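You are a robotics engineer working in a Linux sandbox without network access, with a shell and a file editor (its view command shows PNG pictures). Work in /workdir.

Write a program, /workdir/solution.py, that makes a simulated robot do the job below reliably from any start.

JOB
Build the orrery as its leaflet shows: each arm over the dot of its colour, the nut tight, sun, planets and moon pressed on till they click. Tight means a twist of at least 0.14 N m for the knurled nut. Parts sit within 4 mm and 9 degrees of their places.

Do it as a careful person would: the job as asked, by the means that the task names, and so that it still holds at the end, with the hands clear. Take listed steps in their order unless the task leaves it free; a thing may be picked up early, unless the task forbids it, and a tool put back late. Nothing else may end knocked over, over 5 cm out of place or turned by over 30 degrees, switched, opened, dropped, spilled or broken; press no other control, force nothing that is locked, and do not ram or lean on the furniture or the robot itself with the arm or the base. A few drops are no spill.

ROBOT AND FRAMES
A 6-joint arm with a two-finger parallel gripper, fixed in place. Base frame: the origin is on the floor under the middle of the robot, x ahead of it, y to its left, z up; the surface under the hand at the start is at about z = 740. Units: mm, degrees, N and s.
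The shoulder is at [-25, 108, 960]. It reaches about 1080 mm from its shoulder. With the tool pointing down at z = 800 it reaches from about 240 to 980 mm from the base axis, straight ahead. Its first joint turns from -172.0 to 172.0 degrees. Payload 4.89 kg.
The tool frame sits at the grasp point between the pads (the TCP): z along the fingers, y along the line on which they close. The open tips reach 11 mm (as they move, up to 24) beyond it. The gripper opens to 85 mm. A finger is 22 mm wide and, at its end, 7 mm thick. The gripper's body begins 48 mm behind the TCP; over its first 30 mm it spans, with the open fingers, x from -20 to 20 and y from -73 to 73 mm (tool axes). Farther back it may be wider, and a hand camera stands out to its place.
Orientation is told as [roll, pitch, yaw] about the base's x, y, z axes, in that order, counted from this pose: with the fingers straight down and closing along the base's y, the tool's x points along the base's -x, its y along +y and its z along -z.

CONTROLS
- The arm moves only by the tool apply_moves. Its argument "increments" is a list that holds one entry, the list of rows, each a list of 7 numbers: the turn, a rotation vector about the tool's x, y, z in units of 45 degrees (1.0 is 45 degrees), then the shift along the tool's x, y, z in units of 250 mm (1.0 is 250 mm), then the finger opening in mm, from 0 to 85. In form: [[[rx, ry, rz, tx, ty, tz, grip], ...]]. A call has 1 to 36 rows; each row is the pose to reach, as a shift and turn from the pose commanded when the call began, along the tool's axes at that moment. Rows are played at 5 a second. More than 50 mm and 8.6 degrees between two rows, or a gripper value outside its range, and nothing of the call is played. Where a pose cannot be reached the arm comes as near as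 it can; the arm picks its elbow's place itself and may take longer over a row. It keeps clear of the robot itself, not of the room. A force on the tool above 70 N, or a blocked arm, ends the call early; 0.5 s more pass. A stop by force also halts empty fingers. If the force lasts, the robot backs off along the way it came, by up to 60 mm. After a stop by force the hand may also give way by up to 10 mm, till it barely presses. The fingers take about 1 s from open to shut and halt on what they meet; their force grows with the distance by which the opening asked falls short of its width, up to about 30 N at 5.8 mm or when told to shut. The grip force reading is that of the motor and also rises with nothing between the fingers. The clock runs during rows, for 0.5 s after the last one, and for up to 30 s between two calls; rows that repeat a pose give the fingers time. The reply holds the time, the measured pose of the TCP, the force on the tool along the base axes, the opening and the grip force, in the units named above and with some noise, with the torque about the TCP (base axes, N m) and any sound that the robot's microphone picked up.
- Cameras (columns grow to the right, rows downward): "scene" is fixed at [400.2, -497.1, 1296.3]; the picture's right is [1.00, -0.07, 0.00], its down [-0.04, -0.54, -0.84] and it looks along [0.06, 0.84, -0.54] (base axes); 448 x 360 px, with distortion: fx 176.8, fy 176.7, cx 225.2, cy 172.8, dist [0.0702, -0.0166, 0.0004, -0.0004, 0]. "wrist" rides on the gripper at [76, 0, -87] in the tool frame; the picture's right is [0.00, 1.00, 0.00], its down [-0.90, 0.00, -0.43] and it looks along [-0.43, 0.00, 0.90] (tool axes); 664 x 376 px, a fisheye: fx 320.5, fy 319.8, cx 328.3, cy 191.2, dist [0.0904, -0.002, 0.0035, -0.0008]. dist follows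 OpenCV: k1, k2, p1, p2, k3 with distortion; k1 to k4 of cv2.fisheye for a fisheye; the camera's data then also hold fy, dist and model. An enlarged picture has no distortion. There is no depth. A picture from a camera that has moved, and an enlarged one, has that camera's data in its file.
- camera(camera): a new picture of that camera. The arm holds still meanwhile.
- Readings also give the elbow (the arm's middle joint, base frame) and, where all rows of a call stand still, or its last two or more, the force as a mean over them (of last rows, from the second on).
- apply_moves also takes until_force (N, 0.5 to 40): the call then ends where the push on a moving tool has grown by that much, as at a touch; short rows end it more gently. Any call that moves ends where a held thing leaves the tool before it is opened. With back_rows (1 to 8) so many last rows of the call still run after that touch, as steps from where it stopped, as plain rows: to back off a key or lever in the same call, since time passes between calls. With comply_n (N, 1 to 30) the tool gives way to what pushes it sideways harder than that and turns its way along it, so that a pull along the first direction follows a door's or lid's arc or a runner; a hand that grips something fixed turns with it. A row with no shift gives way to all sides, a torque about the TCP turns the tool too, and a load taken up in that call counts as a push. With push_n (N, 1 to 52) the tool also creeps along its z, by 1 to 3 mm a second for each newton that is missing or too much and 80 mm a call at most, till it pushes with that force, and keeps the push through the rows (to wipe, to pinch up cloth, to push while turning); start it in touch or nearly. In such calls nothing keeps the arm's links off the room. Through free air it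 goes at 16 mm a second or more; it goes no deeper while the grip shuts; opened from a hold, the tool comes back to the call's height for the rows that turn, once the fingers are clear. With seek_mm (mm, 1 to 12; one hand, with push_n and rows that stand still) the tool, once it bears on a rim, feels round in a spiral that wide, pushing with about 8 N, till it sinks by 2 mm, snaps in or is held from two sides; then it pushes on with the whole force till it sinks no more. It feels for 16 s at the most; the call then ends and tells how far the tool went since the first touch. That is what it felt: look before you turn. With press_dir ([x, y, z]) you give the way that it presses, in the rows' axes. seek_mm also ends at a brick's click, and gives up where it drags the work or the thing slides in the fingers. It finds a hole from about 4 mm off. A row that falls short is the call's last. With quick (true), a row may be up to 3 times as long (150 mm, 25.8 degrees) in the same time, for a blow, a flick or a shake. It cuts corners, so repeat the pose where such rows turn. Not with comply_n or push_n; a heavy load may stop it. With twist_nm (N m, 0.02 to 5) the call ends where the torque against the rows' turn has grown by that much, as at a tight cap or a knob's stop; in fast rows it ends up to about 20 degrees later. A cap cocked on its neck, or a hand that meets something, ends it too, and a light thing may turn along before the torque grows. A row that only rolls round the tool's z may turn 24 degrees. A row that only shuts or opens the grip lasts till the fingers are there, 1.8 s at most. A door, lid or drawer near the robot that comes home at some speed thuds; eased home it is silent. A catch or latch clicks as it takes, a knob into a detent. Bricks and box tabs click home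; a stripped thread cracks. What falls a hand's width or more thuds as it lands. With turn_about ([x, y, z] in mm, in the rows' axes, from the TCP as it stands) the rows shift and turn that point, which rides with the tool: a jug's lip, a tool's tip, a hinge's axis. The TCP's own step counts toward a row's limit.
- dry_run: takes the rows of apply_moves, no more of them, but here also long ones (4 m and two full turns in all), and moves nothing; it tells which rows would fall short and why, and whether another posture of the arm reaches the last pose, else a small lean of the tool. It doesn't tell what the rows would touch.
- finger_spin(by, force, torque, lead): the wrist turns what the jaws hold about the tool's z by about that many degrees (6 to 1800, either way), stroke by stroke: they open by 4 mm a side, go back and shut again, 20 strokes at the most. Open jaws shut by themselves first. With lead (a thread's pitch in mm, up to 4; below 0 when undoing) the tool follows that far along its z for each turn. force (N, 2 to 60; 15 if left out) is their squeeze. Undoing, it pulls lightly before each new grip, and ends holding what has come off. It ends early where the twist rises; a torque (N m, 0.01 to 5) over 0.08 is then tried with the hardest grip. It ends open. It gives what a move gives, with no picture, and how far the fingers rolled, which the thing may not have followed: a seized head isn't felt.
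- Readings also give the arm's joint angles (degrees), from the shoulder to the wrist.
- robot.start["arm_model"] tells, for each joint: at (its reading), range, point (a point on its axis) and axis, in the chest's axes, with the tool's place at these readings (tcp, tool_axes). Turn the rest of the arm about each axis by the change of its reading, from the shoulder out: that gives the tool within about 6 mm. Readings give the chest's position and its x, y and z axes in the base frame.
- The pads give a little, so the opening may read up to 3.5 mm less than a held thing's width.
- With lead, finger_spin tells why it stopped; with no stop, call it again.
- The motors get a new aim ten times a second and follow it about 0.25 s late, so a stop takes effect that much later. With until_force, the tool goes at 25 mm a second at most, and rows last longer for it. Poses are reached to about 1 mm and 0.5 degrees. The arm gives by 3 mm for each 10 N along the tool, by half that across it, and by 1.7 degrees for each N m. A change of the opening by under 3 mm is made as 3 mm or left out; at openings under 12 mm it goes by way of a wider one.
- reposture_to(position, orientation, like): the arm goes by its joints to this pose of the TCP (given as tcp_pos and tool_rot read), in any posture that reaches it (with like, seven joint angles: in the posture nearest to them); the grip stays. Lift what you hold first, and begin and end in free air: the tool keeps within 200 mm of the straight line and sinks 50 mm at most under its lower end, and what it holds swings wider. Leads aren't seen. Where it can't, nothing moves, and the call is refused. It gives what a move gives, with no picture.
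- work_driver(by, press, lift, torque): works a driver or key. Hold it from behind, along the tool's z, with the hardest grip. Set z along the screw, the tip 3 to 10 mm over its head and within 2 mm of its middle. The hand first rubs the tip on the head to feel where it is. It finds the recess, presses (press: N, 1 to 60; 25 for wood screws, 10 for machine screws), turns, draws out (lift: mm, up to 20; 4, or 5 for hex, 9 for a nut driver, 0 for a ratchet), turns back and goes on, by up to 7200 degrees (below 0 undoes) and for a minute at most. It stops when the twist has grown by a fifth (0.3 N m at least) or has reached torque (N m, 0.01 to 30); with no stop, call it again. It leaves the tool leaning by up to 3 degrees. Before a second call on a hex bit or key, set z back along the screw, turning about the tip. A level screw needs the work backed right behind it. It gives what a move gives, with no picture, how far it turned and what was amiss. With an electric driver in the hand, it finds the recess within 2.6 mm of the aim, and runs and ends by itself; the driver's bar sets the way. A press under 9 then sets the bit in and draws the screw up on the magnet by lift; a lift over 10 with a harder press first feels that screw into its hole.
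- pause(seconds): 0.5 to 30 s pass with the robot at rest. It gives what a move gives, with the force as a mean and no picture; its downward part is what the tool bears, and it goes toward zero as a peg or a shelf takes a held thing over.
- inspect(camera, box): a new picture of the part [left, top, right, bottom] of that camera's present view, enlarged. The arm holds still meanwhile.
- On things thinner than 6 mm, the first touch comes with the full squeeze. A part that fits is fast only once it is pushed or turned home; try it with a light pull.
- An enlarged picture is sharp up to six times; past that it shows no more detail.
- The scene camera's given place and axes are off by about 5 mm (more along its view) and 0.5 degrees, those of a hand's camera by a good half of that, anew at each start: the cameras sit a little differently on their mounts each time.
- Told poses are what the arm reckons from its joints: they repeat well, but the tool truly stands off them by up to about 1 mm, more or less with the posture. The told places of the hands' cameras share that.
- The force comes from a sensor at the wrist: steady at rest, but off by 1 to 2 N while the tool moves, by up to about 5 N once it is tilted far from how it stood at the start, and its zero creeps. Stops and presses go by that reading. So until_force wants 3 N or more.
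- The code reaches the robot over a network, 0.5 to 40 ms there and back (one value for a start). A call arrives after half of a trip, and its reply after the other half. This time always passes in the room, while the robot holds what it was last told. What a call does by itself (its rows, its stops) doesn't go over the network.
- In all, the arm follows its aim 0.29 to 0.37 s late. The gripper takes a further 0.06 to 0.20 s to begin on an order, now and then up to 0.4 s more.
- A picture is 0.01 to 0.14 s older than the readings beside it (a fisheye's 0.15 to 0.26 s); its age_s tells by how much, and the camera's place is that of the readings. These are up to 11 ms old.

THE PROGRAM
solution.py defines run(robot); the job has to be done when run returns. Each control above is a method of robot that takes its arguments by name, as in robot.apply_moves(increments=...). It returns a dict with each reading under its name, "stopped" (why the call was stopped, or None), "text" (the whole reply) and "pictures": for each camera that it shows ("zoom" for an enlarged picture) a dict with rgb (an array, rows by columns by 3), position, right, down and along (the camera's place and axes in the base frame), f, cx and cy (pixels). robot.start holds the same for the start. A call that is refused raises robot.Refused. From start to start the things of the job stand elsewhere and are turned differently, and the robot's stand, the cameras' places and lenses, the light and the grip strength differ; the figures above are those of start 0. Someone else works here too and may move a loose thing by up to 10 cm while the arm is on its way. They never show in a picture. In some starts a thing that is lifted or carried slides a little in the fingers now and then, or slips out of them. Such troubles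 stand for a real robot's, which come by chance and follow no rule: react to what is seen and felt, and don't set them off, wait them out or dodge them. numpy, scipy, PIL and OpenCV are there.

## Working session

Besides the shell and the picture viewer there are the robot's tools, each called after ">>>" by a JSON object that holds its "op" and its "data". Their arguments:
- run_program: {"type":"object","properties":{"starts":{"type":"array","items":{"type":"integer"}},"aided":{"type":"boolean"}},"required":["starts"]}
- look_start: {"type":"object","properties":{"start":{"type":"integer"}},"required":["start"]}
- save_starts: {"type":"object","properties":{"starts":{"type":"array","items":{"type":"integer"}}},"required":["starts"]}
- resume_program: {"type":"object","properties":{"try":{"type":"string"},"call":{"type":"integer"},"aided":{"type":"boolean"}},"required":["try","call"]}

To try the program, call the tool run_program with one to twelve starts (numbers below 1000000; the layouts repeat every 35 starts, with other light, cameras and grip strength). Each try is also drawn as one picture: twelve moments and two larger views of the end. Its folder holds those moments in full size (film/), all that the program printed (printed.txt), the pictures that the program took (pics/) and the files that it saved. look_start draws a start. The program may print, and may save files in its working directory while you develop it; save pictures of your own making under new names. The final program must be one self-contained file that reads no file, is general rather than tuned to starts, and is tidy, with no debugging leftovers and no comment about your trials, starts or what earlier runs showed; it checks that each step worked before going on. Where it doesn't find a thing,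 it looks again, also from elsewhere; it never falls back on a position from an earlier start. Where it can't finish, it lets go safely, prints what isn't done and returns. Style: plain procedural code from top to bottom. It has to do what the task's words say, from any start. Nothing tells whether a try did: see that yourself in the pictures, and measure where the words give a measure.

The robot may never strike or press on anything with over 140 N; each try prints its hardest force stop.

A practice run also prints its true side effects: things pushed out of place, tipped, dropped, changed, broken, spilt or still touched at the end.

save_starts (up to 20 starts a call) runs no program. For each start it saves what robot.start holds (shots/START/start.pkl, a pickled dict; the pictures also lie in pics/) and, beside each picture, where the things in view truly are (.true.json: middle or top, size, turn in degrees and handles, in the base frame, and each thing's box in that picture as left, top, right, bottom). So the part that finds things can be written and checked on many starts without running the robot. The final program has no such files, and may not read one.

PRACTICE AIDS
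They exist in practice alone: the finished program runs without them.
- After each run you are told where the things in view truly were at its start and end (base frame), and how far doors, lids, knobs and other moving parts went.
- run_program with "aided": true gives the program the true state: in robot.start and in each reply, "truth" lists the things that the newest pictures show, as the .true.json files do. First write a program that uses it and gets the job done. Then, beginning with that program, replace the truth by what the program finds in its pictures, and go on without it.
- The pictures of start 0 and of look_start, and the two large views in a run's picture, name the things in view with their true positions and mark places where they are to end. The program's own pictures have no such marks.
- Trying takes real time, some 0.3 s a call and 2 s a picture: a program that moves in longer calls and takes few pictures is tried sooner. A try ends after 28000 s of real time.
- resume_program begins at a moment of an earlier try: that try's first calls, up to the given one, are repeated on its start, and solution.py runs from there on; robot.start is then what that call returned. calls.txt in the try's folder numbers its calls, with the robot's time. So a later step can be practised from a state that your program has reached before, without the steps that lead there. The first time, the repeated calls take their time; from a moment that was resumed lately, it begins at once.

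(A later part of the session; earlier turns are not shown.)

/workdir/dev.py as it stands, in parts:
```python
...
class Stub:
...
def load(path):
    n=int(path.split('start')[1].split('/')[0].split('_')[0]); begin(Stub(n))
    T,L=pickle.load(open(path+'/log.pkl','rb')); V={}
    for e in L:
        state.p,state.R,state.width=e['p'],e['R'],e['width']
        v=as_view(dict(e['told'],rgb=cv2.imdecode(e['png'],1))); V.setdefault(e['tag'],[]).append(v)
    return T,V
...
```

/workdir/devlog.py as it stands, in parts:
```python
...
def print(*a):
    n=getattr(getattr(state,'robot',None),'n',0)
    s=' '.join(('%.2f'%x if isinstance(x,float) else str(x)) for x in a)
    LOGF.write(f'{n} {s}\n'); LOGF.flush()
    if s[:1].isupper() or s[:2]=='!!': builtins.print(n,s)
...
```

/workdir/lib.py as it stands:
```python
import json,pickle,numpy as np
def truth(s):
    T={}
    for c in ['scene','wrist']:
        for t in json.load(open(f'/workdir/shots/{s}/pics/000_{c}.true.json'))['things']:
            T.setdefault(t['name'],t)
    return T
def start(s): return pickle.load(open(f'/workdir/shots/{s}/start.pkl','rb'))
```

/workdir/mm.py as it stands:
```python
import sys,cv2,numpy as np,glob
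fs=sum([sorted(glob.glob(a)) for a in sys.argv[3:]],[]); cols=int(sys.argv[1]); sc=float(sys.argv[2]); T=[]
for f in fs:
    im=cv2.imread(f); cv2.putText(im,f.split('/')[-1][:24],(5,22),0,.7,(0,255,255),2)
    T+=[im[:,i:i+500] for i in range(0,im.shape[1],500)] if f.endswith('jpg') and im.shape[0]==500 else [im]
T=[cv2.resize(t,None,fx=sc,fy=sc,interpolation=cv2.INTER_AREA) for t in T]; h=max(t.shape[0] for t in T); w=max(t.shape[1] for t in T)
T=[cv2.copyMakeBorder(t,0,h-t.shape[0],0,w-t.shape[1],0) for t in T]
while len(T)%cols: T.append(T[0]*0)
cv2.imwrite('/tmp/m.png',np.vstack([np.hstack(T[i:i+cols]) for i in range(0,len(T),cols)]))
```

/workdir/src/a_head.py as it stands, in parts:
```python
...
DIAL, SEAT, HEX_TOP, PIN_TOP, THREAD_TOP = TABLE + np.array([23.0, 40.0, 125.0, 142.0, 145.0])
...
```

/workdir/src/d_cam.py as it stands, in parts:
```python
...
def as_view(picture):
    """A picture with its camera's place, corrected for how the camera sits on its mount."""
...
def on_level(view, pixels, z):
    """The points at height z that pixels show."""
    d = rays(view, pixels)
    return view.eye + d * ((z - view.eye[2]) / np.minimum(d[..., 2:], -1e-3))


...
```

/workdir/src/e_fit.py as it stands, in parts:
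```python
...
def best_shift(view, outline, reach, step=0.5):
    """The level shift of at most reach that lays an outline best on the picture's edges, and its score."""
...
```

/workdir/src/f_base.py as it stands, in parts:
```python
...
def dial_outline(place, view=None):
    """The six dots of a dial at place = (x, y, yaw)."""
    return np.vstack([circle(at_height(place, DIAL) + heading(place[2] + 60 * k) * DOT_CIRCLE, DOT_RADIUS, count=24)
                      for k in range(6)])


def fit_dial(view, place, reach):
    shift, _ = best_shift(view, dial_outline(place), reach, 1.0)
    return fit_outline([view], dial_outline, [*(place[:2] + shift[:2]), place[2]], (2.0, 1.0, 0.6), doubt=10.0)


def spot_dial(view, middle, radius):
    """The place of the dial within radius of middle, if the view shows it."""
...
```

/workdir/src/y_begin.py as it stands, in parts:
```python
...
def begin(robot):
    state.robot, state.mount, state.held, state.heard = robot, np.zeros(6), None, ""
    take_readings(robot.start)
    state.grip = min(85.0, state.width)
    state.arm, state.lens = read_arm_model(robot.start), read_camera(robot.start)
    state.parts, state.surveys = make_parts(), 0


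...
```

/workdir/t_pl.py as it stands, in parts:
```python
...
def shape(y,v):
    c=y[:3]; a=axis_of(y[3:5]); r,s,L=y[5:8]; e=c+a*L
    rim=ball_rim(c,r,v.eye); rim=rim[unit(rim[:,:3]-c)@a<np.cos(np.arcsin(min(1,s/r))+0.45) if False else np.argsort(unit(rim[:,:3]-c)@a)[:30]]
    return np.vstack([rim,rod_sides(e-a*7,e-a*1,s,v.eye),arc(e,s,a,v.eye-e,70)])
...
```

>>> {"op": "run_program", "data": {"starts": [0,2,13,11,1,6,22,24]}}

```text
start 0: the program ran to its end; ended at 1725 s after 714 calls; force stops 0; side effects: none; picture: runs/022_start0/film.png
truly, at the start (base frame, mm): orrery base middle [776.0, 249.0, 812.0], turned -34.0 degrees; gear wheel middle [683.0, 10.0, 745.0], turned -117.0 degrees; purple arm middle [672.0, 343.0, 786.0], turned 32.0 degrees; orange arm middle [481.0, 239.0, 780.0], turned -47.0 degrees; red arm middle [510.0, 421.0, 774.0], turned 44.0 degrees; blue arm middle [634.0, 429.0, 768.0], turned 21.0 degrees; green arm middle [915.0, 298.0, 762.0], turned -45.0 degrees; black arm middle [604.0, 206.0, 756.0], turned -142.0 degrees; purple planet middle [671.0, 64.0, 755.0], turned 78.0 degrees; orange planet middle [888.0, -3.0, 765.0], turned -91.0 degrees; red planet middle [947.0, 213.0, 747.0], turned -102.0 degrees; blue planet middle [1033.0, 84.0, 761.0], turned -141.0 degrees; green planet middle [803.0, 39.0, 748.0], turned 170.0 degrees; black planet middle [774.0, -30.0, 746.0], turned 139.0 degrees; knurled nut middle [805.0, 412.0, 746.0], turned 7.0 degrees; yellow sun middle [875.0, 104.0, 756.0], turned 30.0 degrees
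truly, at the end (base frame, mm): orrery base middle [776.0, 249.0, 812.0], turned -34.0 degrees; gear wheel middle [777.0, 249.0, 785.0], turned -35.0 degrees; purple arm middle [784.0, 319.0, 835.0], turned 84.0 degrees; orange arm middle [827.0, 215.0, 841.0], turned -35.0 degrees; red arm middle [732.0, 228.0, 850.0], turned -155.0 degrees; blue arm middle [827.0, 272.0, 852.0], turned 25.0 degrees; green arm middle [750.0, 268.0, 860.0], turned 145.0 degrees; black arm middle [775.0, 224.0, 866.0], turned -95.0 degrees; purple planet middle [793.0, 391.0, 888.0], turned 139.0 degrees; orange planet middle [879.0, 180.0, 891.0], turned 80.0 degrees; red planet middle [686.0, 206.0, 890.0], turned 116.0 degrees; blue planet middle [855.0, 285.0, 886.0], turned 71.0 degrees; white moon middle [883.0, 298.0, 881.0], turned -103.0 degrees; green planet middle [721.0, 288.0, 889.0], turned -130.0 degrees; black planet middle [773.0, 197.0, 886.0], turned 144.0 degrees; knurled nut middle [776.0, 249.0, 869.0], turned -6.0 degrees
194 Blue planet: it is hemmed in, so others go first.
574 Blue planet: the pin for the blue planet is not where it should be.
714 The orrery is built.

start 2: the program ran to its end; ended at 2077 s after 871 calls; force stops 0; side effects: none; picture: runs/022_start2/film.png
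truly, at the start (base frame, mm): orrery base middle [615.0, 311.0, 812.0], turned -45.0 degrees; gear wheel middle [684.0, 187.0, 745.0], turned -33.0 degrees; purple arm middle [540.0, 120.0, 786.0], turned -14.0 degrees; orange arm middle [406.0, 564.0, 780.0], turned 28.0 degrees; red arm middle [370.0, 382.0, 774.0], turned 31.0 degrees; blue arm middle [484.0, 413.0, 768.0], turned -43.0 degrees; green arm middle [581.0, 510.0, 762.0], turned -168.0 degrees; black arm middle [444.0, 212.0, 756.0], turned -173.0 degrees; purple planet middle [948.0, 185.0, 755.0], turned -55.0 degrees; orange planet middle [760.0, 120.0, 765.0], turned -127.0 degrees; blue planet middle [677.0, 433.0, 749.0], turned 93.0 degrees; knurled nut middle [578.0, -50.0, 746.0], turned -119.0 degrees; yellow sun middle [688.0, 179.0, 765.0], turned 127.0 degrees; green candle middle [191.0, 474.0, 795.0], turned -45.0 degrees; green candle middle [148.0, 431.0, 795.0], turned -45.0 degrees; green candle middle [233.0, 516.0, 795.0], turned -45.0 degrees
truly, at the end (base frame, mm): orrery base middle [615.0, 311.0, 812.0], turned -45.0 degrees; gear wheel middle [615.0, 311.0, 785.0], turned 15.0 degrees; purple arm middle [635.0, 379.0, 835.0], turned 74.0 degrees; orange arm middle [658.0, 269.0, 841.0], turned -45.0 degrees; red arm middle [568.0, 299.0, 850.0], turned -166.0 degrees; blue arm middle [669.0, 325.0, 852.0], turned 14.0 degrees; green arm middle [593.0, 335.0, 860.0], turned 134.0 degrees; black arm middle [609.0, 287.0, 866.0], turned -106.0 degrees; purple planet middle [657.0, 449.0, 887.0], turned 143.0 degrees; orange planet middle [704.0, 225.0, 892.0], turned 130.0 degrees; red planet middle [518.0, 286.0, 889.0], turned 96.0 degrees; blue planet middle [699.0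, 332.0, 886.0], turned -11.0 degrees; white moon middle [729.0, 340.0, 881.0], turned 161.0 degrees; green planet middle [569.0, 361.0, 888.0], turned 149.0 degrees; black planet middle [601.0, 261.0, 886.0], turned 27.0 degrees; knurled nut middle [615.0, 311.0, 869.0], turned -141.0 degrees
50 Sun: it is hemmed in, so others go first.
132 Orange planet: the orange planet is not to be seen.
390 Orange planet: the orange planet is not to be seen.
641 Black planet: the black planet did not go on its pin.
655 Black planet: the fingers did not close on the black planet.
871 The orrery is built.

start 13: the program ran to its end; ended at 1827 s after 737 calls; force stops 0; side effects: none; picture: runs/022_start13/film.png
truly, at the start (base frame, mm): orrery base middle [698.0, 267.0, 812.0], turned -49.0 degrees; gear wheel middle [759.0, 151.0, 745.0], turned -33.0 degrees; purple arm middle [580.0, 386.0, 786.0], turned 39.0 degrees; orange arm middle [485.0, 481.0, 780.0], turned 73.0 degrees; red arm middle [464.0, 174.0, 774.0], turned 147.0 degrees; blue arm middle [558.0, 439.0, 768.0], turned 48.0 degrees; green arm middle [523.0, 256.0, 762.0], turned -134.0 degrees; black arm middle [636.0, 96.0, 756.0], turned -88.0 degrees; purple planet middle [760.0, 115.0, 758.0], turned 153.0 degrees; orange planet middle [978.0, 62.0, 753.0], turned 171.0 degrees; blue planet middle [790.0, 402.0, 749.0], turned -86.0 degrees; white moon middle [855.0, 232.0, 746.0], turned -136.0 degrees; green planet middle [803.0, 29.0, 748.0], turned 36.0 degrees; black planet middle [880.0, 384.0, 746.0], turned -8.0 degrees; yellow sun middle [602.0, 171.0, 756.0], turned 146.0 degrees; green candle middle [297.0, 438.0, 795.0], turned -45.0 degrees
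truly, at the end (base frame, mm): orrery base middle [698.0, 267.0, 812.0], turned -49.0 degrees; gear wheel middle [698.0, 267.0, 785.0], turned 70.0 degrees; purple arm middle [723.0, 333.0, 835.0], turned 70.0 degrees; orange arm middle [739.0, 222.0, 841.0], turned -49.0 degrees; red arm middle [650.0, 257.0, 850.0], turned -169.0 degrees; blue arm middle [753.0, 276.0, 852.0], turned 10.0 degrees; green arm middle [677.0, 292.0, 860.0], turned 130.0 degrees; black arm middle [689.0, 244.0, 866.0], turned -113.0 degrees; purple planet middle [749.0, 401.0, 888.0], turned 115.0 degrees; orange planet middle [781.0, 175.0, 890.0], turned 152.0 degrees; red planet middle [600.0, 247.0, 890.0], turned -174.0 degrees; blue planet middle [783.0, 281.0, 886.0], turned -90.0 degrees; white moon middle [814.0, 287.0, 881.0], turned -26.0 degrees; green planet middle [655.0, 319.0, 889.0], turned 80.0 degrees; black planet middle [678.0, 219.0, 886.0], turned 131.0 degrees; knurled nut middle [698.0, 267.0, 869.0], turned -72.0 degrees
175 Red planet: something stands where the part was to be set down.
375 Purple arm: the purple arm did not go on the column.
737 The orrery is built.

start 11: the program ran to its end; ended at 64 s after 42 calls; force stops 0; side effects: none; picture: runs/022_start11/film.png
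truly, at the start (base frame, mm): orrery base middle [700.0, -297.0, 812.0], turned -135.0 degrees; gear wheel middle [442.0, -237.0, 745.0], turned 37.0 degrees; purple arm middle [711.0, -58.0, 786.0], turned 174.0 degrees; orange arm middle [775.0, 69.0, 780.0], turned -36.0 degrees; red arm middle [1005.0, -197.0, 774.0], turned 5.0 degrees; blue arm middle [911.0, -290.0, 768.0], turned 171.0 degrees; green arm middle [567.0, -148.0, 762.0], turned -158.0 degrees; black arm middle [814.0, -142.0, 756.0], turned -120.0 degrees; purple planet middle [591.0, -363.0, 755.0], turned -24.0 degrees; orange planet middle [510.0, -448.0, 764.0], turned -99.0 degrees; red planet middle [737.0, -518.0, 747.0], turned -85.0 degrees; blue planet middle [784.0, -478.0, 749.0], turned 167.0 degrees; white moon middle [628.0, -589.0, 746.0], turned 94.0 degrees; green planet middle [534.0, -300.0, 748.0], turned -49.0 degrees; black planet middle [692.0, -489.0, 746.0], turned 158.0 degrees; knurled nut middle [826.0, -414.0, 746.0], turned 29.0 degrees
truly, at the end (base frame, mm): orrery base middle [700.0, -297.0, 812.0], turned -135.0 degrees; gear wheel middle [442.0, -237.0, 745.0], turned 37.0 degrees; purple arm middle [711.0, -58.0, 786.0], turned 174.0 degrees; orange arm middle [775.0, 69.0, 780.0], turned -36.0 degrees; red arm middle [1005.0, -197.0, 774.0], turned 5.0 degrees; blue arm middle [911.0, -290.0, 768.0], turned 171.0 degrees; green arm middle [567.0, -148.0, 762.0], turned -158.0 degrees; black arm middle [814.0, -142.0, 756.0], turned -120.0 degrees; purple planet middle [591.0, -363.0, 755.0], turned -24.0 degrees; orange planet middle [510.0, -448.0, 764.0], turned -99.0 degrees; red planet middle [737.0, -518.0, 747.0], turned -85.0 degrees;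 blue planet middle [784.0, -478.0, 749.0], turned 167.0 degrees; white moon middle [628.0, -589.0, 746.0], turned 94.0 degrees; green planet middle [534.0, -300.0, 748.0], turned -49.0 degrees; black planet middle [692.0, -489.0, 746.0], turned 158.0 degrees; knurled nut middle [826.0, -414.0, 746.0], turned 29.0 degrees
41 Stopped: the orrery's base is not to be seen.
42 Not mounted: gear, purple arm, orange arm, red arm, blue arm, green arm, black arm, nut, black planet, green planet, moon, blue planet, red planet, orange planet, purple planet, sun.

start 1: the program ran to its end; ended at 58 s after 37 calls; force stops 0; side effects: none; picture: runs/022_start1/film.png
truly, at the start (base frame, mm): orrery base middle [757.0, 311.0, 812.0], turned -45.0 degrees; gear wheel middle [731.0, 75.0, 745.0], turned 78.0 degrees; purple arm middle [737.0, 497.0, 786.0], turned 56.0 degrees; orange arm middle [507.0, 531.0, 780.0], turned 24.0 degrees; red arm middle [605.0, 640.0, 774.0], turned -64.0 degrees; blue arm middle [502.0, 405.0, 768.0], turned 37.0 degrees; green arm middle [822.0, 442.0, 762.0], turned 117.0 degrees; black arm middle [568.0, 199.0, 756.0], turned 61.0 degrees; purple planet middle [1045.0, 119.0, 755.0], turned 61.0 degrees; orange planet middle [891.0, 283.0, 753.0], turned 17.0 degrees; red planet middle [958.0, 339.0, 747.0], turned 86.0 degrees; blue planet middle [658.0, 263.0, 749.0], turned -39.0 degrees; green planet middle [815.0, 167.0, 748.0], turned 48.0 degrees; black planet middle [992.0, 121.0, 746.0], turned -166.0 degrees; knurled nut middle [676.0, 189.0, 746.0], turned 147.0 degrees; yellow sun middle [696.0, 118.0, 756.0], turned -108.0 degrees
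truly, at the end (base frame, mm): orrery base middle [757.0, 311.0, 812.0], turned -45.0 degrees; gear wheel middle [731.0, 75.0, 745.0], turned 78.0 degrees; purple arm middle [737.0, 497.0, 786.0], turned 56.0 degrees; orange arm middle [507.0, 531.0, 780.0], turned 24.0 degrees; red arm middle [605.0, 640.0, 774.0], turned -64.0 degrees; blue arm middle [502.0, 405.0, 768.0], turned 37.0 degrees; green arm middle [822.0, 442.0, 762.0], turned 117.0 degrees; black arm middle [568.0, 199.0, 756.0], turned 61.0 degrees; purple planet middle [1045.0, 119.0, 755.0], turned 61.0 degrees; orange planet middle [891.0, 283.0, 753.0], turned 17.0 degrees; red planet middle [958.0, 339.0, 747.0], turned 86.0 degrees; blue planet middle [658.0, 263.0, 749.0], turned -39.0 degrees; white moon middle [755.0, 152.0, 746.0], turned -94.0 degrees; green planet middle [815.0, 167.0, 748.0], turned 48.0 degrees; black planet middle [992.0, 121.0, 746.0], turned -166.0 degrees; knurled nut middle [676.0, 189.0, 746.0], turned 147.0 degrees
36 Stopped: the orrery's base is not to be seen.
37 Not mounted: gear, purple arm, orange arm, red arm, blue arm, green arm, black arm, nut, black planet, green planet, moon, blue planet, red planet, orange planet, purple planet, sun.

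start 6: the program ran to its end; ended at 1556 s after 695 calls; force stops 0; side effects: none; picture: runs/022_start6/film.png
truly, at the start (base frame, mm): orrery base middle [754.0, 292.0, 812.0], turned 49.0 degrees; gear wheel middle [1027.0, 14.0, 745.0], turned -169.0 degrees; purple arm middle [496.0, 283.0, 786.0], turned -134.0 degrees; orange arm middle [439.0, 408.0, 780.0], turned 49.0 degrees; red arm middle [439.0, 492.0, 774.0], turned 51.0 degrees; blue arm middle [519.0, 389.0, 768.0], turned 48.0 degrees; green arm middle [610.0, 376.0, 762.0], turned 62.0 degrees; black arm middle [574.0, 82.0, 756.0], turned -99.0 degrees; purple planet middle [795.0, 149.0, 755.0], turned -152.0 degrees; orange planet middle [802.0, -70.0, 753.0], turned 74.0 degrees; red planet middle [621.0, 158.0, 747.0], turned 67.0 degrees; blue planet middle [923.0, 247.0, 749.0], turned -138.0 degrees; white moon middle [951.0, 189.0, 746.0], turned 53.0 degrees; green planet middle [882.0, 216.0, 748.0], turned 111.0 degrees; black planet middle [567.0, 268.0, 746.0], turned -157.0 degrees; knurled nut middle [678.0, 431.0, 746.0], turned -152.0 degrees
truly, at the end (base frame, mm): orrery base middle [754.0, 292.0, 812.0], turned 49.0 degrees; gear wheel middle [754.0, 292.0, 785.0], turned -130.0 degrees; purple arm middle [686.0, 306.0, 836.0], turned 169.0 degrees; orange arm middle [793.0, 337.0, 842.0], turned 49.0 degrees; red arm middle [770.0, 246.0, 848.0], turned -71.0 degrees; blue arm middle [736.0, 345.0, 852.0], turned 109.0 degrees; green arm middle [732.0, 268.0, 860.0], turned -131.0 degrees; black arm middle [780.0, 287.0, 865.0], turned -11.0 degrees; purple planet middle [795.0, 149.0, 755.0], turned -152.0 degrees; orange planet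 middle [731.0, 112.0, 759.0], turned 81.0 degrees; red planet middle [610.0, 195.0, 753.0], turned -175.0 degrees; blue planet middle [670.0, 123.0, 755.0], turned 168.0 degrees; white moon middle [766.0, 486.0, 751.0], turned 33.0 degrees; green planet middle [693.0, 64.0, 754.0], turned 116.0 degrees; knurled nut middle [754.0, 292.0, 875.0], turned -94.0 degrees; yellow sun middle [719.0, 4.0, 762.0], turned -142.0 degrees
50 Sun: it is hemmed in, so others go first.
414 !! the grip shut on nothing [753.9, 292.0, 905.2] 5.50
422 Nut: the nut is no longer in the fingers.
507 Nut: the nut is not to be seen.
570 Nut: the nut is not to be seen.
632 Nut: the nut is not to be seen.
694 Nut: the nut is not to be seen.
695 Not mounted: nut, black planet, green planet, moon, blue planet, red planet, orange planet, purple planet, sun.

start 22: the program ran to its end; ended at 49 s after 34 calls; force stops 0; side effects: none; picture: runs/022_start22/film.png
truly, at the start (base frame, mm): orrery base middle [486.0, 642.0, 812.0], turned 134.0 degrees; gear wheel middle [294.0, 465.0, 745.0], turned -130.0 degrees; purple arm middle [286.0, 950.0, 786.0], turned -9.0 degrees; orange arm middle [108.0, 800.0, 780.0], turned 25.0 degrees; red arm middle [310.0, 759.0, 774.0], turned -132.0 degrees; blue arm middle [166.0, 746.0, 768.0], turned 42.0 degrees; green arm middle [374.0, 565.0, 762.0], turned -70.0 degrees; black arm middle [279.0, 584.0, 756.0], turned -142.0 degrees; purple planet middle [635.0, 446.0, 755.0], turned 62.0 degrees; orange planet middle [635.0, 570.0, 753.0], turned 103.0 degrees; red planet middle [562.0, 501.0, 759.0], turned -24.0 degrees; blue planet middle [428.0, 344.0, 749.0], turned 18.0 degrees; white moon middle [430.0, 486.0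, 746.0], turned 145.0 degrees; green planet middle [713.0, 532.0, 748.0], turned -148.0 degrees; black planet middle [375.0, 484.0, 746.0], turned -76.0 degrees; knurled nut middle [749.0, 482.0, 746.0], turned -30.0 degrees
truly, at the end (base frame, mm): orrery base middle [486.0, 642.0, 812.0], turned 134.0 degrees; gear wheel middle [294.0, 465.0, 745.0], turned -130.0 degrees; purple arm middle [286.0, 950.0, 786.0], turned -9.0 degrees; orange arm middle [108.0, 800.0, 780.0], turned 25.0 degrees; red arm middle [310.0, 759.0, 774.0], turned -132.0 degrees; blue arm middle [166.0, 746.0, 768.0], turned 42.0 degrees; green arm middle [374.0, 565.0, 762.0], turned -70.0 degrees; black arm middle [279.0, 584.0, 756.0], turned -142.0 degrees; purple planet middle [635.0, 446.0, 755.0], turned 62.0 degrees; orange planet middle [635.0, 570.0, 753.0], turned 103.0 degrees; red planet middle [562.0, 501.0, 759.0], turned -24.0 degrees; blue planet middle [428.0, 344.0, 749.0], turned 18.0 degrees; white moon middle [430.0, 486.0, 746.0], turned 145.0 degrees; green planet middle [713.0, 532.0, 748.0], turned -148.0 degrees; black planet middle [375.0, 484.0, 746.0], turned -76.0 degrees; knurled nut middle [749.0, 482.0, 746.0], turned -30.0 degrees
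33 Stopped: the orrery's base is not to be seen.
34 Not mounted: gear, purple arm, orange arm, red arm, blue arm, green arm, black arm, nut, black planet, green planet, moon, blue planet, red planet, orange planet, purple planet, sun.

start 24: the program ran to its end; ended at 1085 s after 484 calls; force stops 0; side effects: none; picture: runs/022_start24/film.png
truly, at the start (base frame, mm): orrery base middle [721.0, 205.0, 812.0], turned -45.0 degrees; gear wheel middle [806.0, 301.0, 745.0], turned 62.0 degrees; purple arm middle [494.0, 264.0, 786.0], turned 39.0 degrees; orange arm middle [535.0, 148.0, 780.0], turned -129.0 degrees; red arm middle [505.0, 402.0, 774.0], turned 12.0 degrees; blue arm middle [633.0, 468.0, 768.0], turned -34.0 degrees; green arm middle [586.0, 67.0, 762.0], turned 44.0 degrees; black arm middle [407.0, 337.0, 756.0], turned 135.0 degrees; purple planet middle [1005.0, 8.0, 755.0], turned 128.0 degrees; orange planet middle [707.0, -9.0, 753.0], turned 167.0 degrees; blue planet middle [724.0, -47.0, 749.0], turned 78.0 degrees; white moon middle [917.0, 216.0, 746.0], turned -154.0 degrees; green planet middle [800.0, -49.0, 748.0], turned -173.0 degrees; black planet middle [997.0, 68.0, 752.0], turned -120.0 degrees; knurled nut middle [1054.0, 48.0, 746.0], turned 146.0 degrees; yellow sun middle [796.0, 283.0, 764.0], turned 68.0 degrees
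truly, at the end (base frame, mm): orrery base middle [721.0, 205.0, 812.0], turned -45.0 degrees; gear wheel middle [721.0, 205.0, 785.0], turned 15.0 degrees; purple arm middle [739.0, 275.0, 833.0], turned 75.0 degrees; orange arm middle [614.0, 137.0, 750.0], turned -39.0 degrees; red arm middle [505.0, 402.0, 774.0], turned 12.0 degrees; blue arm middle [633.0, 468.0, 768.0], turned -34.0 degrees; green arm middle [586.0, 67.0, 762.0], turned 44.0 degrees; black arm middle [407.0, 337.0, 756.0], turned 135.0 degrees; purple planet middle [661.0, 39.0, 755.0], turned 128.0 degrees; orange planet middle [648.0, -24.0, 759.0], turned 148.0 degrees; red planet middle [542.0, -12.0, 753.0], turned -147.0 degrees; blue planet middle [744.0, -71.0, 755.0], turned 98.0 degrees; white moon middle [517.0, 206.0, 751.0], turned 107.0 degrees; green planet middle [805.0, -84.0, 754.0], turned 163.0 degrees; knurled nut middle [865.0, -178.0, 746.0], turned 145.0 degrees; yellow sun middle [650.0, 362.0, 762.0], turned 10.0 degrees
232 Black planet: it is hemmed in, so others go first.
299 Purple arm: the purple arm stuck on the column.
350 Orange arm: the orange arm did not go on the column.
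365 !! stopped in row 13: the held thing left the tool; the commanded pose is now the measured one [716.9, 236.1, 957.0] 0.00
365 !! heard thud
365 Orange arm: the orange arm is no longer in the fingers.
419 Orange arm: the orange arm is not to be seen.
451 Orange arm: the orange arm is not to be seen.
483 Orange arm: the orange arm is not to be seen.
484 Not mounted: orange arm, red arm, blue arm, green arm, black arm, nut, black planet, green planet, moon, blue planet, red planet, orange planet, purple planet, sun.
```

```bash
cd /workdir
for s in 1 11 22; do echo == $s; cat runs/022_start$s/log.txt | head; ls runs/022_start$s/pics | grep png | tr '\n' ' '; done; echo; awk '$1>395 && $1<430' runs/022_start6/log.txt | cut -c1-200; echo; awk '$1>280 && $1<370' runs/022_start24/log.txt | cut -c1-120 | grep -v -E "ready|set down|width|touch"
```

```text
== 1
36 Stopped: the orrery's base is not to be seen.
37 Not mounted: gear, purple arm, orange arm, red arm, blue arm, green arm, black arm, nut, black planet, green planet, moon, blue planet, red planet, orange planet, purple planet, sun.
000_scene.png 000_wrist.png 003_wrist.png 006_zoom.png 009_wrist.png 012_zoom.png 016_wrist.png 018_wrist.png 021_wrist.png 023_wrist.png 026_wrist.png 028_zoom.png 032_wrist.png 034_wrist.png 037_zoom.png 040_wrist.png 043_zoom.png == 11
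41 Stopped: the orrery's base is not to be seen.
42 Not mounted: gear, purple arm, orange arm, red arm, blue arm, green arm, black arm, nut, black planet, green planet, moon, blue planet, red planet, orange planet, purple planet, sun.
000_scene.png 000_wrist.png 003_wrist.png 006_zoom.png 009_wrist.png 012_zoom.png 016_wrist.png 018_wrist.png 021_wrist.png 023_wrist.png 026_zoom.png 029_wrist.png 032_zoom.png 034_zoom.png 038_wrist.png 041_wrist.png 043_zoom.png 047_wrist.png 049_zoom.png == 22
33 Stopped: the orrery's base is not to be seen.
34 Not mounted: gear, purple arm, orange arm, red arm, blue arm, green arm, black arm, nut, black planet, green planet, moon, blue planet, red planet, orange planet, purple planet, sun.
000_scene.png 000_wrist.png 004_wrist.png 006_wrist.png 008_wrist.png 011_wrist.png 013_wrist.png 016_wrist.png 018_zoom.png 022_wrist.png 024_zoom.png 028_wrist.png 031_zoom.png 034_wrist.png 037_zoom.png 041_wrist.png 
401 see nut 1.00 [646.3 485.  739.6] 0.00
401 ready? nut  0.8 1000.0
401 take nut cost 0.8 lean 0 38.00 [646.3 485.  765.9]
404 width 26.00 27.00
405 mount plan nut 0.33
407 see dial 0.68 [-0.3  0.4  0.1]
410 see held 0.96 [-0.5 -0.4 -0.6] [0.1 0.4 0. ]
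411 see dial again 0.82 [ 0.4 -0.4 -0. ]
413 nut 877.45 [ 0.3 -0.3  0.4]
414 !! the grip shut on nothing [753.9, 292.0, 905.2] 5.50
414 spin 878.95 the grip shut on nothing
418 see pin 0.44 [0.8 1.5 1.8]
421 undo 880.15 None 12.80
422 Nut: the nut is no longer in the fingers.

282 mount plan purple arm 1.21
284 see dial 0.92 [ 0.3 -0.4  0.5]
286 see held 1.00 [-0.3 -0.6 -1.1] [-0.2  0.4 -0.2]
287 see dial again 0.93 [-0.1 -0.3  0.1]
290 enter -2.55 [ 0.1 -0.7  0.8]
292 enter -2.18 [-0.  -1.4  0.5]
294 enter -2.55 [ 0.5 -1.3  1.2]
296 enter -4.70 [-0.1 -1.5  0.3]
297 push 64.85 [-0.1 -1.3  6.2]
298 push 64.35 [-0.3 -1.3  7.1]
299 push 61.09 [-2.1 -1.3 13.2]
299 Purple arm: the purple arm stuck on the column.
302 see held 0.98 [-0.4  0.2 -0.1] [ 0.5 -0.5  0.5]
309 see purple arm 0.89 [542.3 266.2 738.6] 0.00
309 take purple arm cost 1.3 lean 24 37.00 [545.5 257.  768.2]
313 mount plan purple arm 1.17
315 see dial 1.00 [-0.4  0.5  0.2]
318 see held 0.86 [-0.3 -0.5 -0.5] [-2.1  0.2 -0.1]
319 see dial again 0.82 [-0.2 -0.3 -0. ]
322 enter -7.49 [ 1.5  0.2 -1.1]
323 push -0.80 [ 1.  -0.3  0.7]
329 see orange arm 0.80 [573.1 195.1 739. ] 0.00
329 take orange arm cost 1.8 lean 24 37.00 [580.6 188.9 768.2]
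333 mount plan orange arm 1.19
335 see dial 0.96 [-0.1 -0.2 -0. ]
338 see held 0.98 [ 0.4 -0.4 -0.1] [-0.3  0.8 -0.5]
339 see dial again 0.83 [ 0.1 -0.5  0. ]
342 enter -1.46 [2.6 0.5 0.7]
344 enter -2.47 [2.6 0.2 0.7]
346 enter -3.18 [2.5 0.8 0.4]
348 enter -2.67 [2.  0.3 0.6]
350 enter -3.37 [2.4 0.4 0.1]
350 Orange arm: the orange arm did not go on the column.
353 see held 0.91 [ 0. -0.  0.] [ 0.4 -0.6 -0.1]
360 see orange arm 0.90 [541.3 266.  739.2] 0.00
360 take orange arm cost 1.8 lean 24 37.00 [548.9 272.2 768.2]
364 mount plan orange arm 1.21
365 !! stopped in row 13: the held thing left the tool; the commanded pose is now the measured one [716.9, 236.1, 957.0]
365 !! heard thud
365 Orange arm: the orange arm is no longer in the fingers.
```

```bash
cd /workdir && python - <<'EOF'
import cv2,numpy as np,glob
R='runs/022_start'
fs=[f'{R}1/pics/003_wrist.png',f'{R}1/pics/006_zoom.png',f'{R}11/pics/003_wrist.png',f'{R}11/pics/006_zoom.png',f'{R}22/pics/004_wrist.png',f'{R}22/pics/018_zoom.png',f'{R}22/pics/016_wrist.png',f'{R}22/pics/024_zoom.png']
T=[cv2.imread(f) for f in fs]; T=[cv2.resize(t,None,fx=300/t.shape[0],fy=300/t.shape[0],interpolation=cv2.INTER_AREA) for t in T]
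rows=[np.hstack(T[:4]),np.hstack(T[4:])]; w=min(r.shape[1] for r in rows)
cv2.imwrite('/tmp/m.png',np.vstack([r[:,:w] for r in rows]))
EOF
```

```text
(no output)
```

View /tmp/m.png

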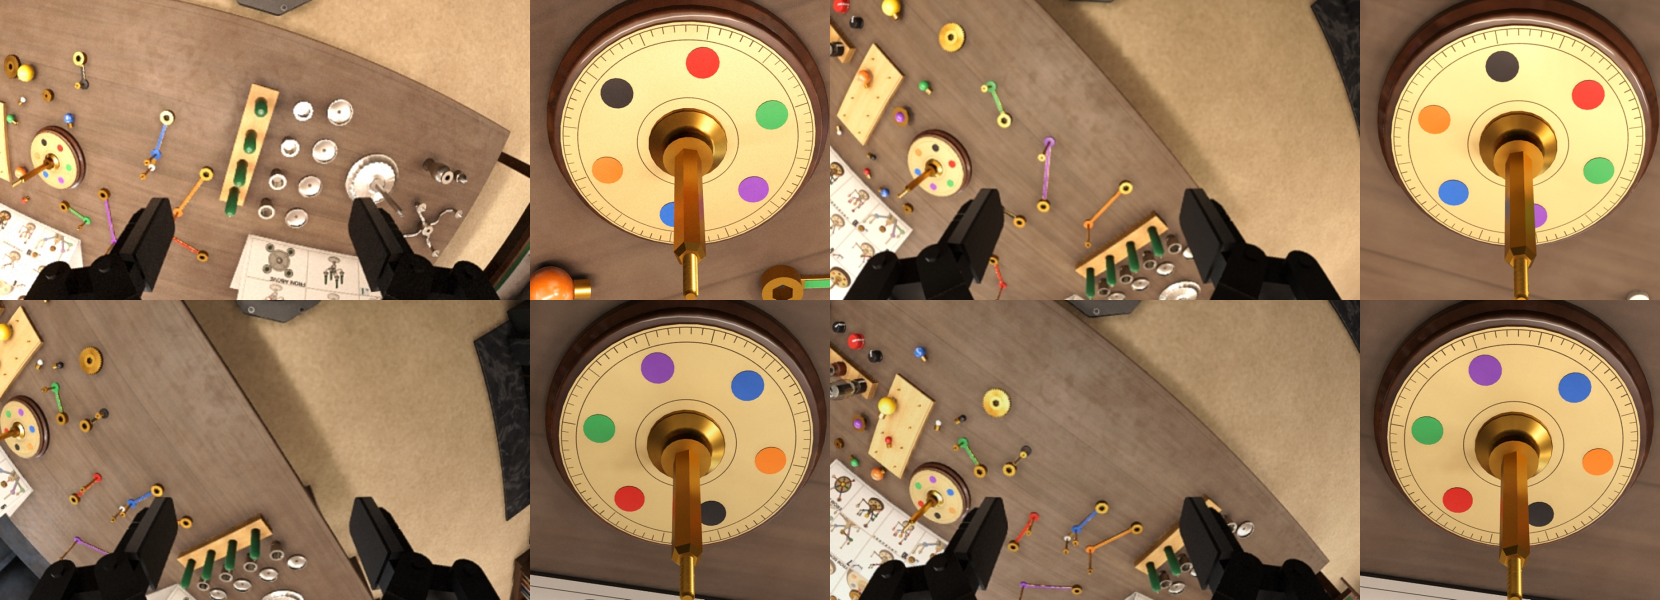

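```bash
cd /workdir && cat >> dev.py <<'EOF'
import json
def pic(path):
    d=json.load(open(path[:-4]+'.json')); d['rgb']=cv2.imread(path)[:,:,::-1].copy()
    for k in ('position','right','down','along'): d[k]=np.array(d[k],float)
    v=as_view(d); v.fingers=np.zeros(d['rgb'].shape[:2],np.uint8); return v
EOF
cat > t_cal.py <<'EOF'
from dev import *
for n,w,z in ((1,3,6),(11,3,6),(22,16,18),(0,3,6),(13,3,6)):
    begin(Stub(n)); T=truth(n); b=T['orrery base']
    v=pic(f'runs/022_start{n}/pics/{w:03d}_wrist.png')
    if not os.path.exists(f'runs/022_start{n}/pics/{z:03d}_zoom.png'): continue
    u=pic(f'runs/022_start{n}/pics/{z:03d}_zoom.png')
    place=spot_dial(v,on_level(v,v.centre,DIAL),480)
    print(n,b['centre'],b['yaw']%60,place)
    if place is None: continue
    print(' shift',best_shift(u,dial_outline(place),12,1.0),fit_dial(u,place,12), fit_dial(u,np.r_[b['centre'][:2],b['yaw']],12))
EOF
sed -i '1s/.*/from dev import *\nimport os/' t_cal.py; python t_cal.py
```

```text
1 [757.0, 311.0, 812.0] 15.0 [768.46 310.76  14.75]
 shift (array([-6.,  2.,  0.]), np.float64(0.741623666551378)) (array([762.07, 312.76,  15.05]), np.float64(0.22916666666666666)) (array([762.08, 312.72, -44.99]), np.float64(0.22916666666666666))
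11 [700.0, -297.0, 812.0] 45.0 [ 698.38 -300.92   45.03]
 shift (array([-1.,  5.,  0.]), np.float64(0.8433096143934462)) (array([ 697.44, -295.84,   45.24]), np.float64(0.4097222222222222)) (array([ 697.43, -295.86, -134.77]), np.float64(0.4097222222222222))
22 [486.0, 642.0, 812.0] 14.0 [492.36 648.49  14.16]
 shift (array([-3., -1.,  0.]), np.float64(0.8320042292277018)) (array([489.13, 646.78,  14.35]), np.float64(0.2847222222222222)) (array([489.14, 646.75, 134.36]), np.float64(0.2986111111111111))
0 [776.0, 249.0, 812.0] 26.0 [770.38 248.44  25.42]
 shift (array([4., 1., 0.]), np.float64(0.8072790569729276)) (array([774.82, 249.8 ,  25.66]), np.float64(0.8888888888888888)) (array([774.82, 249.8 , -34.35]), np.float64(0.875))
13 [698.0, 267.0, 812.0] 11.0 [702.92 269.41  10.8 ]
 shift (array([ 1., -2.,  0.]), np.float64(0.8491829766167535)) (array([703.92, 267.13,  10.98]), np.float64(0.8958333333333334)) (array([703.92, 267.14, -49.01]), np.float64(0.8888888888888888))
```

```bash
cd /workdir && grep -E "orange planet" runs/022_start2/log.txt | cut -c1-90 | head -24; awk '$1>625 && $1<680' runs/022_start2/log.txt | cut -c1-150 | grep -v -E "ready|touch"; awk '$1>565 && $1<600' runs/022_start0/log.txt | grep -E "pin|dial" | cut -c1-100; awk '$1>160 && $1<180' runs/022_start13/log.txt | cut -c1-100;  grep -h " enter" runs/022_start{0,2,13,6}/log.txt | awk '{printf "%s ", $3}'; R=runs/022_start; python mm.py 6 0.55 "${R}2/n0059*not*" "${R}2/n006*orange*not*" "${R}2/n063[5-9]*" "${R}0/n057[0-2]*pin*" "${R}24/n037*" | head; ls ${R}2 | grep -E "n00[56]|n06[34]"; ls ${R}24 | grep n03[6-9]
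```

```text
44 survey orange planet [756.9 121.4 753.5]
60 see orange planet 0.57 [755.7 121.7 759.7] 66.23
60 see orange planet 0.27 [840.2  64.5 737.9] 108.54
60 see orange planet not there [756.9 121.4 753.5]
70 see orange planet 0.42 [757.6 123.4 757.6] 55.08
70 see orange planet 0.31 [825.4  51.9 739.8] 109.16
70 see orange planet not there [757.9 121.4 753.5]
74 see orange planet 0.48 [756.  122.9 759.1] 94.65
74 see orange planet 0.33 [730.4 118.6 784.5] 109.89
74 see orange planet not there [747.9 128.4 764.5]
79 see orange planet 0.55 [755.5 121.9 759.3] 56.05
79 see orange planet 0.31 [812.   67.5 758.9] 58.77
79 see orange planet not there [756.9 121.4 753.5]
83 see orange planet not there [380.9 549.4 753.5]
114 survey orange planet [754.9 121.4 753.5]
119 see orange planet 0.53 [754.8 122.3 760.6] 79.58
119 see orange planet 0.24 [703.2  71.8 743.5] 97.56
119 see orange planet not there [754.9 121.4 753.5]
123 see orange planet not there [450.9 581.4 764.5]
127 see orange planet not there [378.9 549.4 753.5]
132 see orange planet not there [878.9   9.4 764.5]
132 Orange planet: the orange planet is not to be seen.
336 see orange planet 0.51 [756.6 122.5 759. ] 93.09
336 see orange planet 0.33 [790.1  72.1 773.8] 70.77
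628 see black planet 0.90 [638.4  45.7 755.4] 0.00
628 take black planet cost 0.2 lean 0 25.00 [638.4  45.7 774.3]
631 width 13.20 14.00
632 mount plan black planet 0.24
636 see pin 0.98 [-3.2  1.   0.2]
638 see held 0.95 [ 5.9 -0.1 -8.2] [-0.7 -8.1 -0.1]
640 on pin [ 0.6 -0.8  4.1] [-0.  -2.1  4.1] 
641 stop stopped in row 10: it sank and bears again, or is held from two sides; the commanded pose is now the measured one [605.2, 261.1, 908.0] 13.20
641 seek [ 0.1 -2.  -1.2] ion: [0.1, 0.1, 960.0]
641 Black planet: the black planet did not go on its pin.
641 set down black planet cost 0.0 [626.9 131.4 756.6]
644 see held 0.79 [-2.2 -0.2  2.8] [-0.9  3.9 -0.2]
651 see black planet 0.93 [628.8 131.3 754.9] 0.00
651 take black planet cost 0.2 lean 0 25.00 [628.8 131.3 773.8]
654 width 0.00 14.00
655 Black planet: the fingers did not close on the black planet.
659 see black planet not there [628.8 131.3 754.9]
667 see black planet 0.72 [550.4  89.8 755.2] 0.00
667 take black planet cost 3.6 lean 18 25.00 [547.4  94.8 773.2]
670 width 13.60 14.00
671 mount plan black planet 0.69
675 see pin 0.99 [-0.7  0.1 -0.1]
677 see held 0.95 [-1.5 -0.1  1.2] [-0.3  0.7 -0.2]
679 on pin [-0.5 -0.  -6.9] [ 0.4 -1.4  0.3] 
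572 see pin 0.48 [-2.7 -2.5 -0.5]
574 see dial 0.70 [ 0.3  0.1 -0.1]
574 Blue planet: the pin for the blue planet is not where it should be.
593 see pin 0.93 [-2.6 -1.  -3.7]
598 on pin [ 0.5 -0.4 -6.1] [-0.2 -0.   0.3] 
161 touch [-0.2 -0.4 -1. ]
166 see red planet 0.83 [675.5  28.1 746.1] 83.46
166 ready? red planet lying 0.6 1000.0
166 take red planet cost 0.6 lean 45 27.00 [674.7  18.5 766.3]
169 width 15.90 16.00
170 set down red planet cost 0.3 [674.5  26.3 757.6]
173 see held 0.54 [-5.6  0.1 -4. ] [ 0.8  7.6 -1.8]
175 touch [-0.2 -0.   6.3]
175 Red planet: something stands where the part was to be set down.
175 set down red planet cost 10.1 [722.5  14.3 747.9]
179 touch [ 0.8  0.2 -0.2]
-9.13 -3.57 -9.74 -8.95 -10.54 -9.40 -7.76 -9.71 -10.79 -7.42 -11.35 -11.60 -10.12 -11.02 -11.51 -8.83 0.97 0.83 -2.56 -2.02 -2.38 -9.09 -9.24 -7.51 -11.10 -8.02 -8.28 -11.08 -4.89 -1.68 -2.98 -4.68 -9.44 -5.70 -1.57 -4.11 -1.93 -7.43 n0050_sun.jpg
n0055_purple_planet.jpg
n0060_orange_planet.jpg
n0060_orange_planet_not_there.jpg
n0636_pin.jpg
n0638_held.jpg
n0644_held.jpg
n0360_orange_arm.jpg
n0371_orange_arm.jpg
n0371_orange_arm_not_there.jpg
n0379_orange_arm.jpg
n0379_orange_arm_not_there.jpg
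n0383_orange_arm.jpg
n0383_orange_arm_not_there.jpg
n0387_orange_arm.jpg
n0387_orange_arm_not_there.jpg
```

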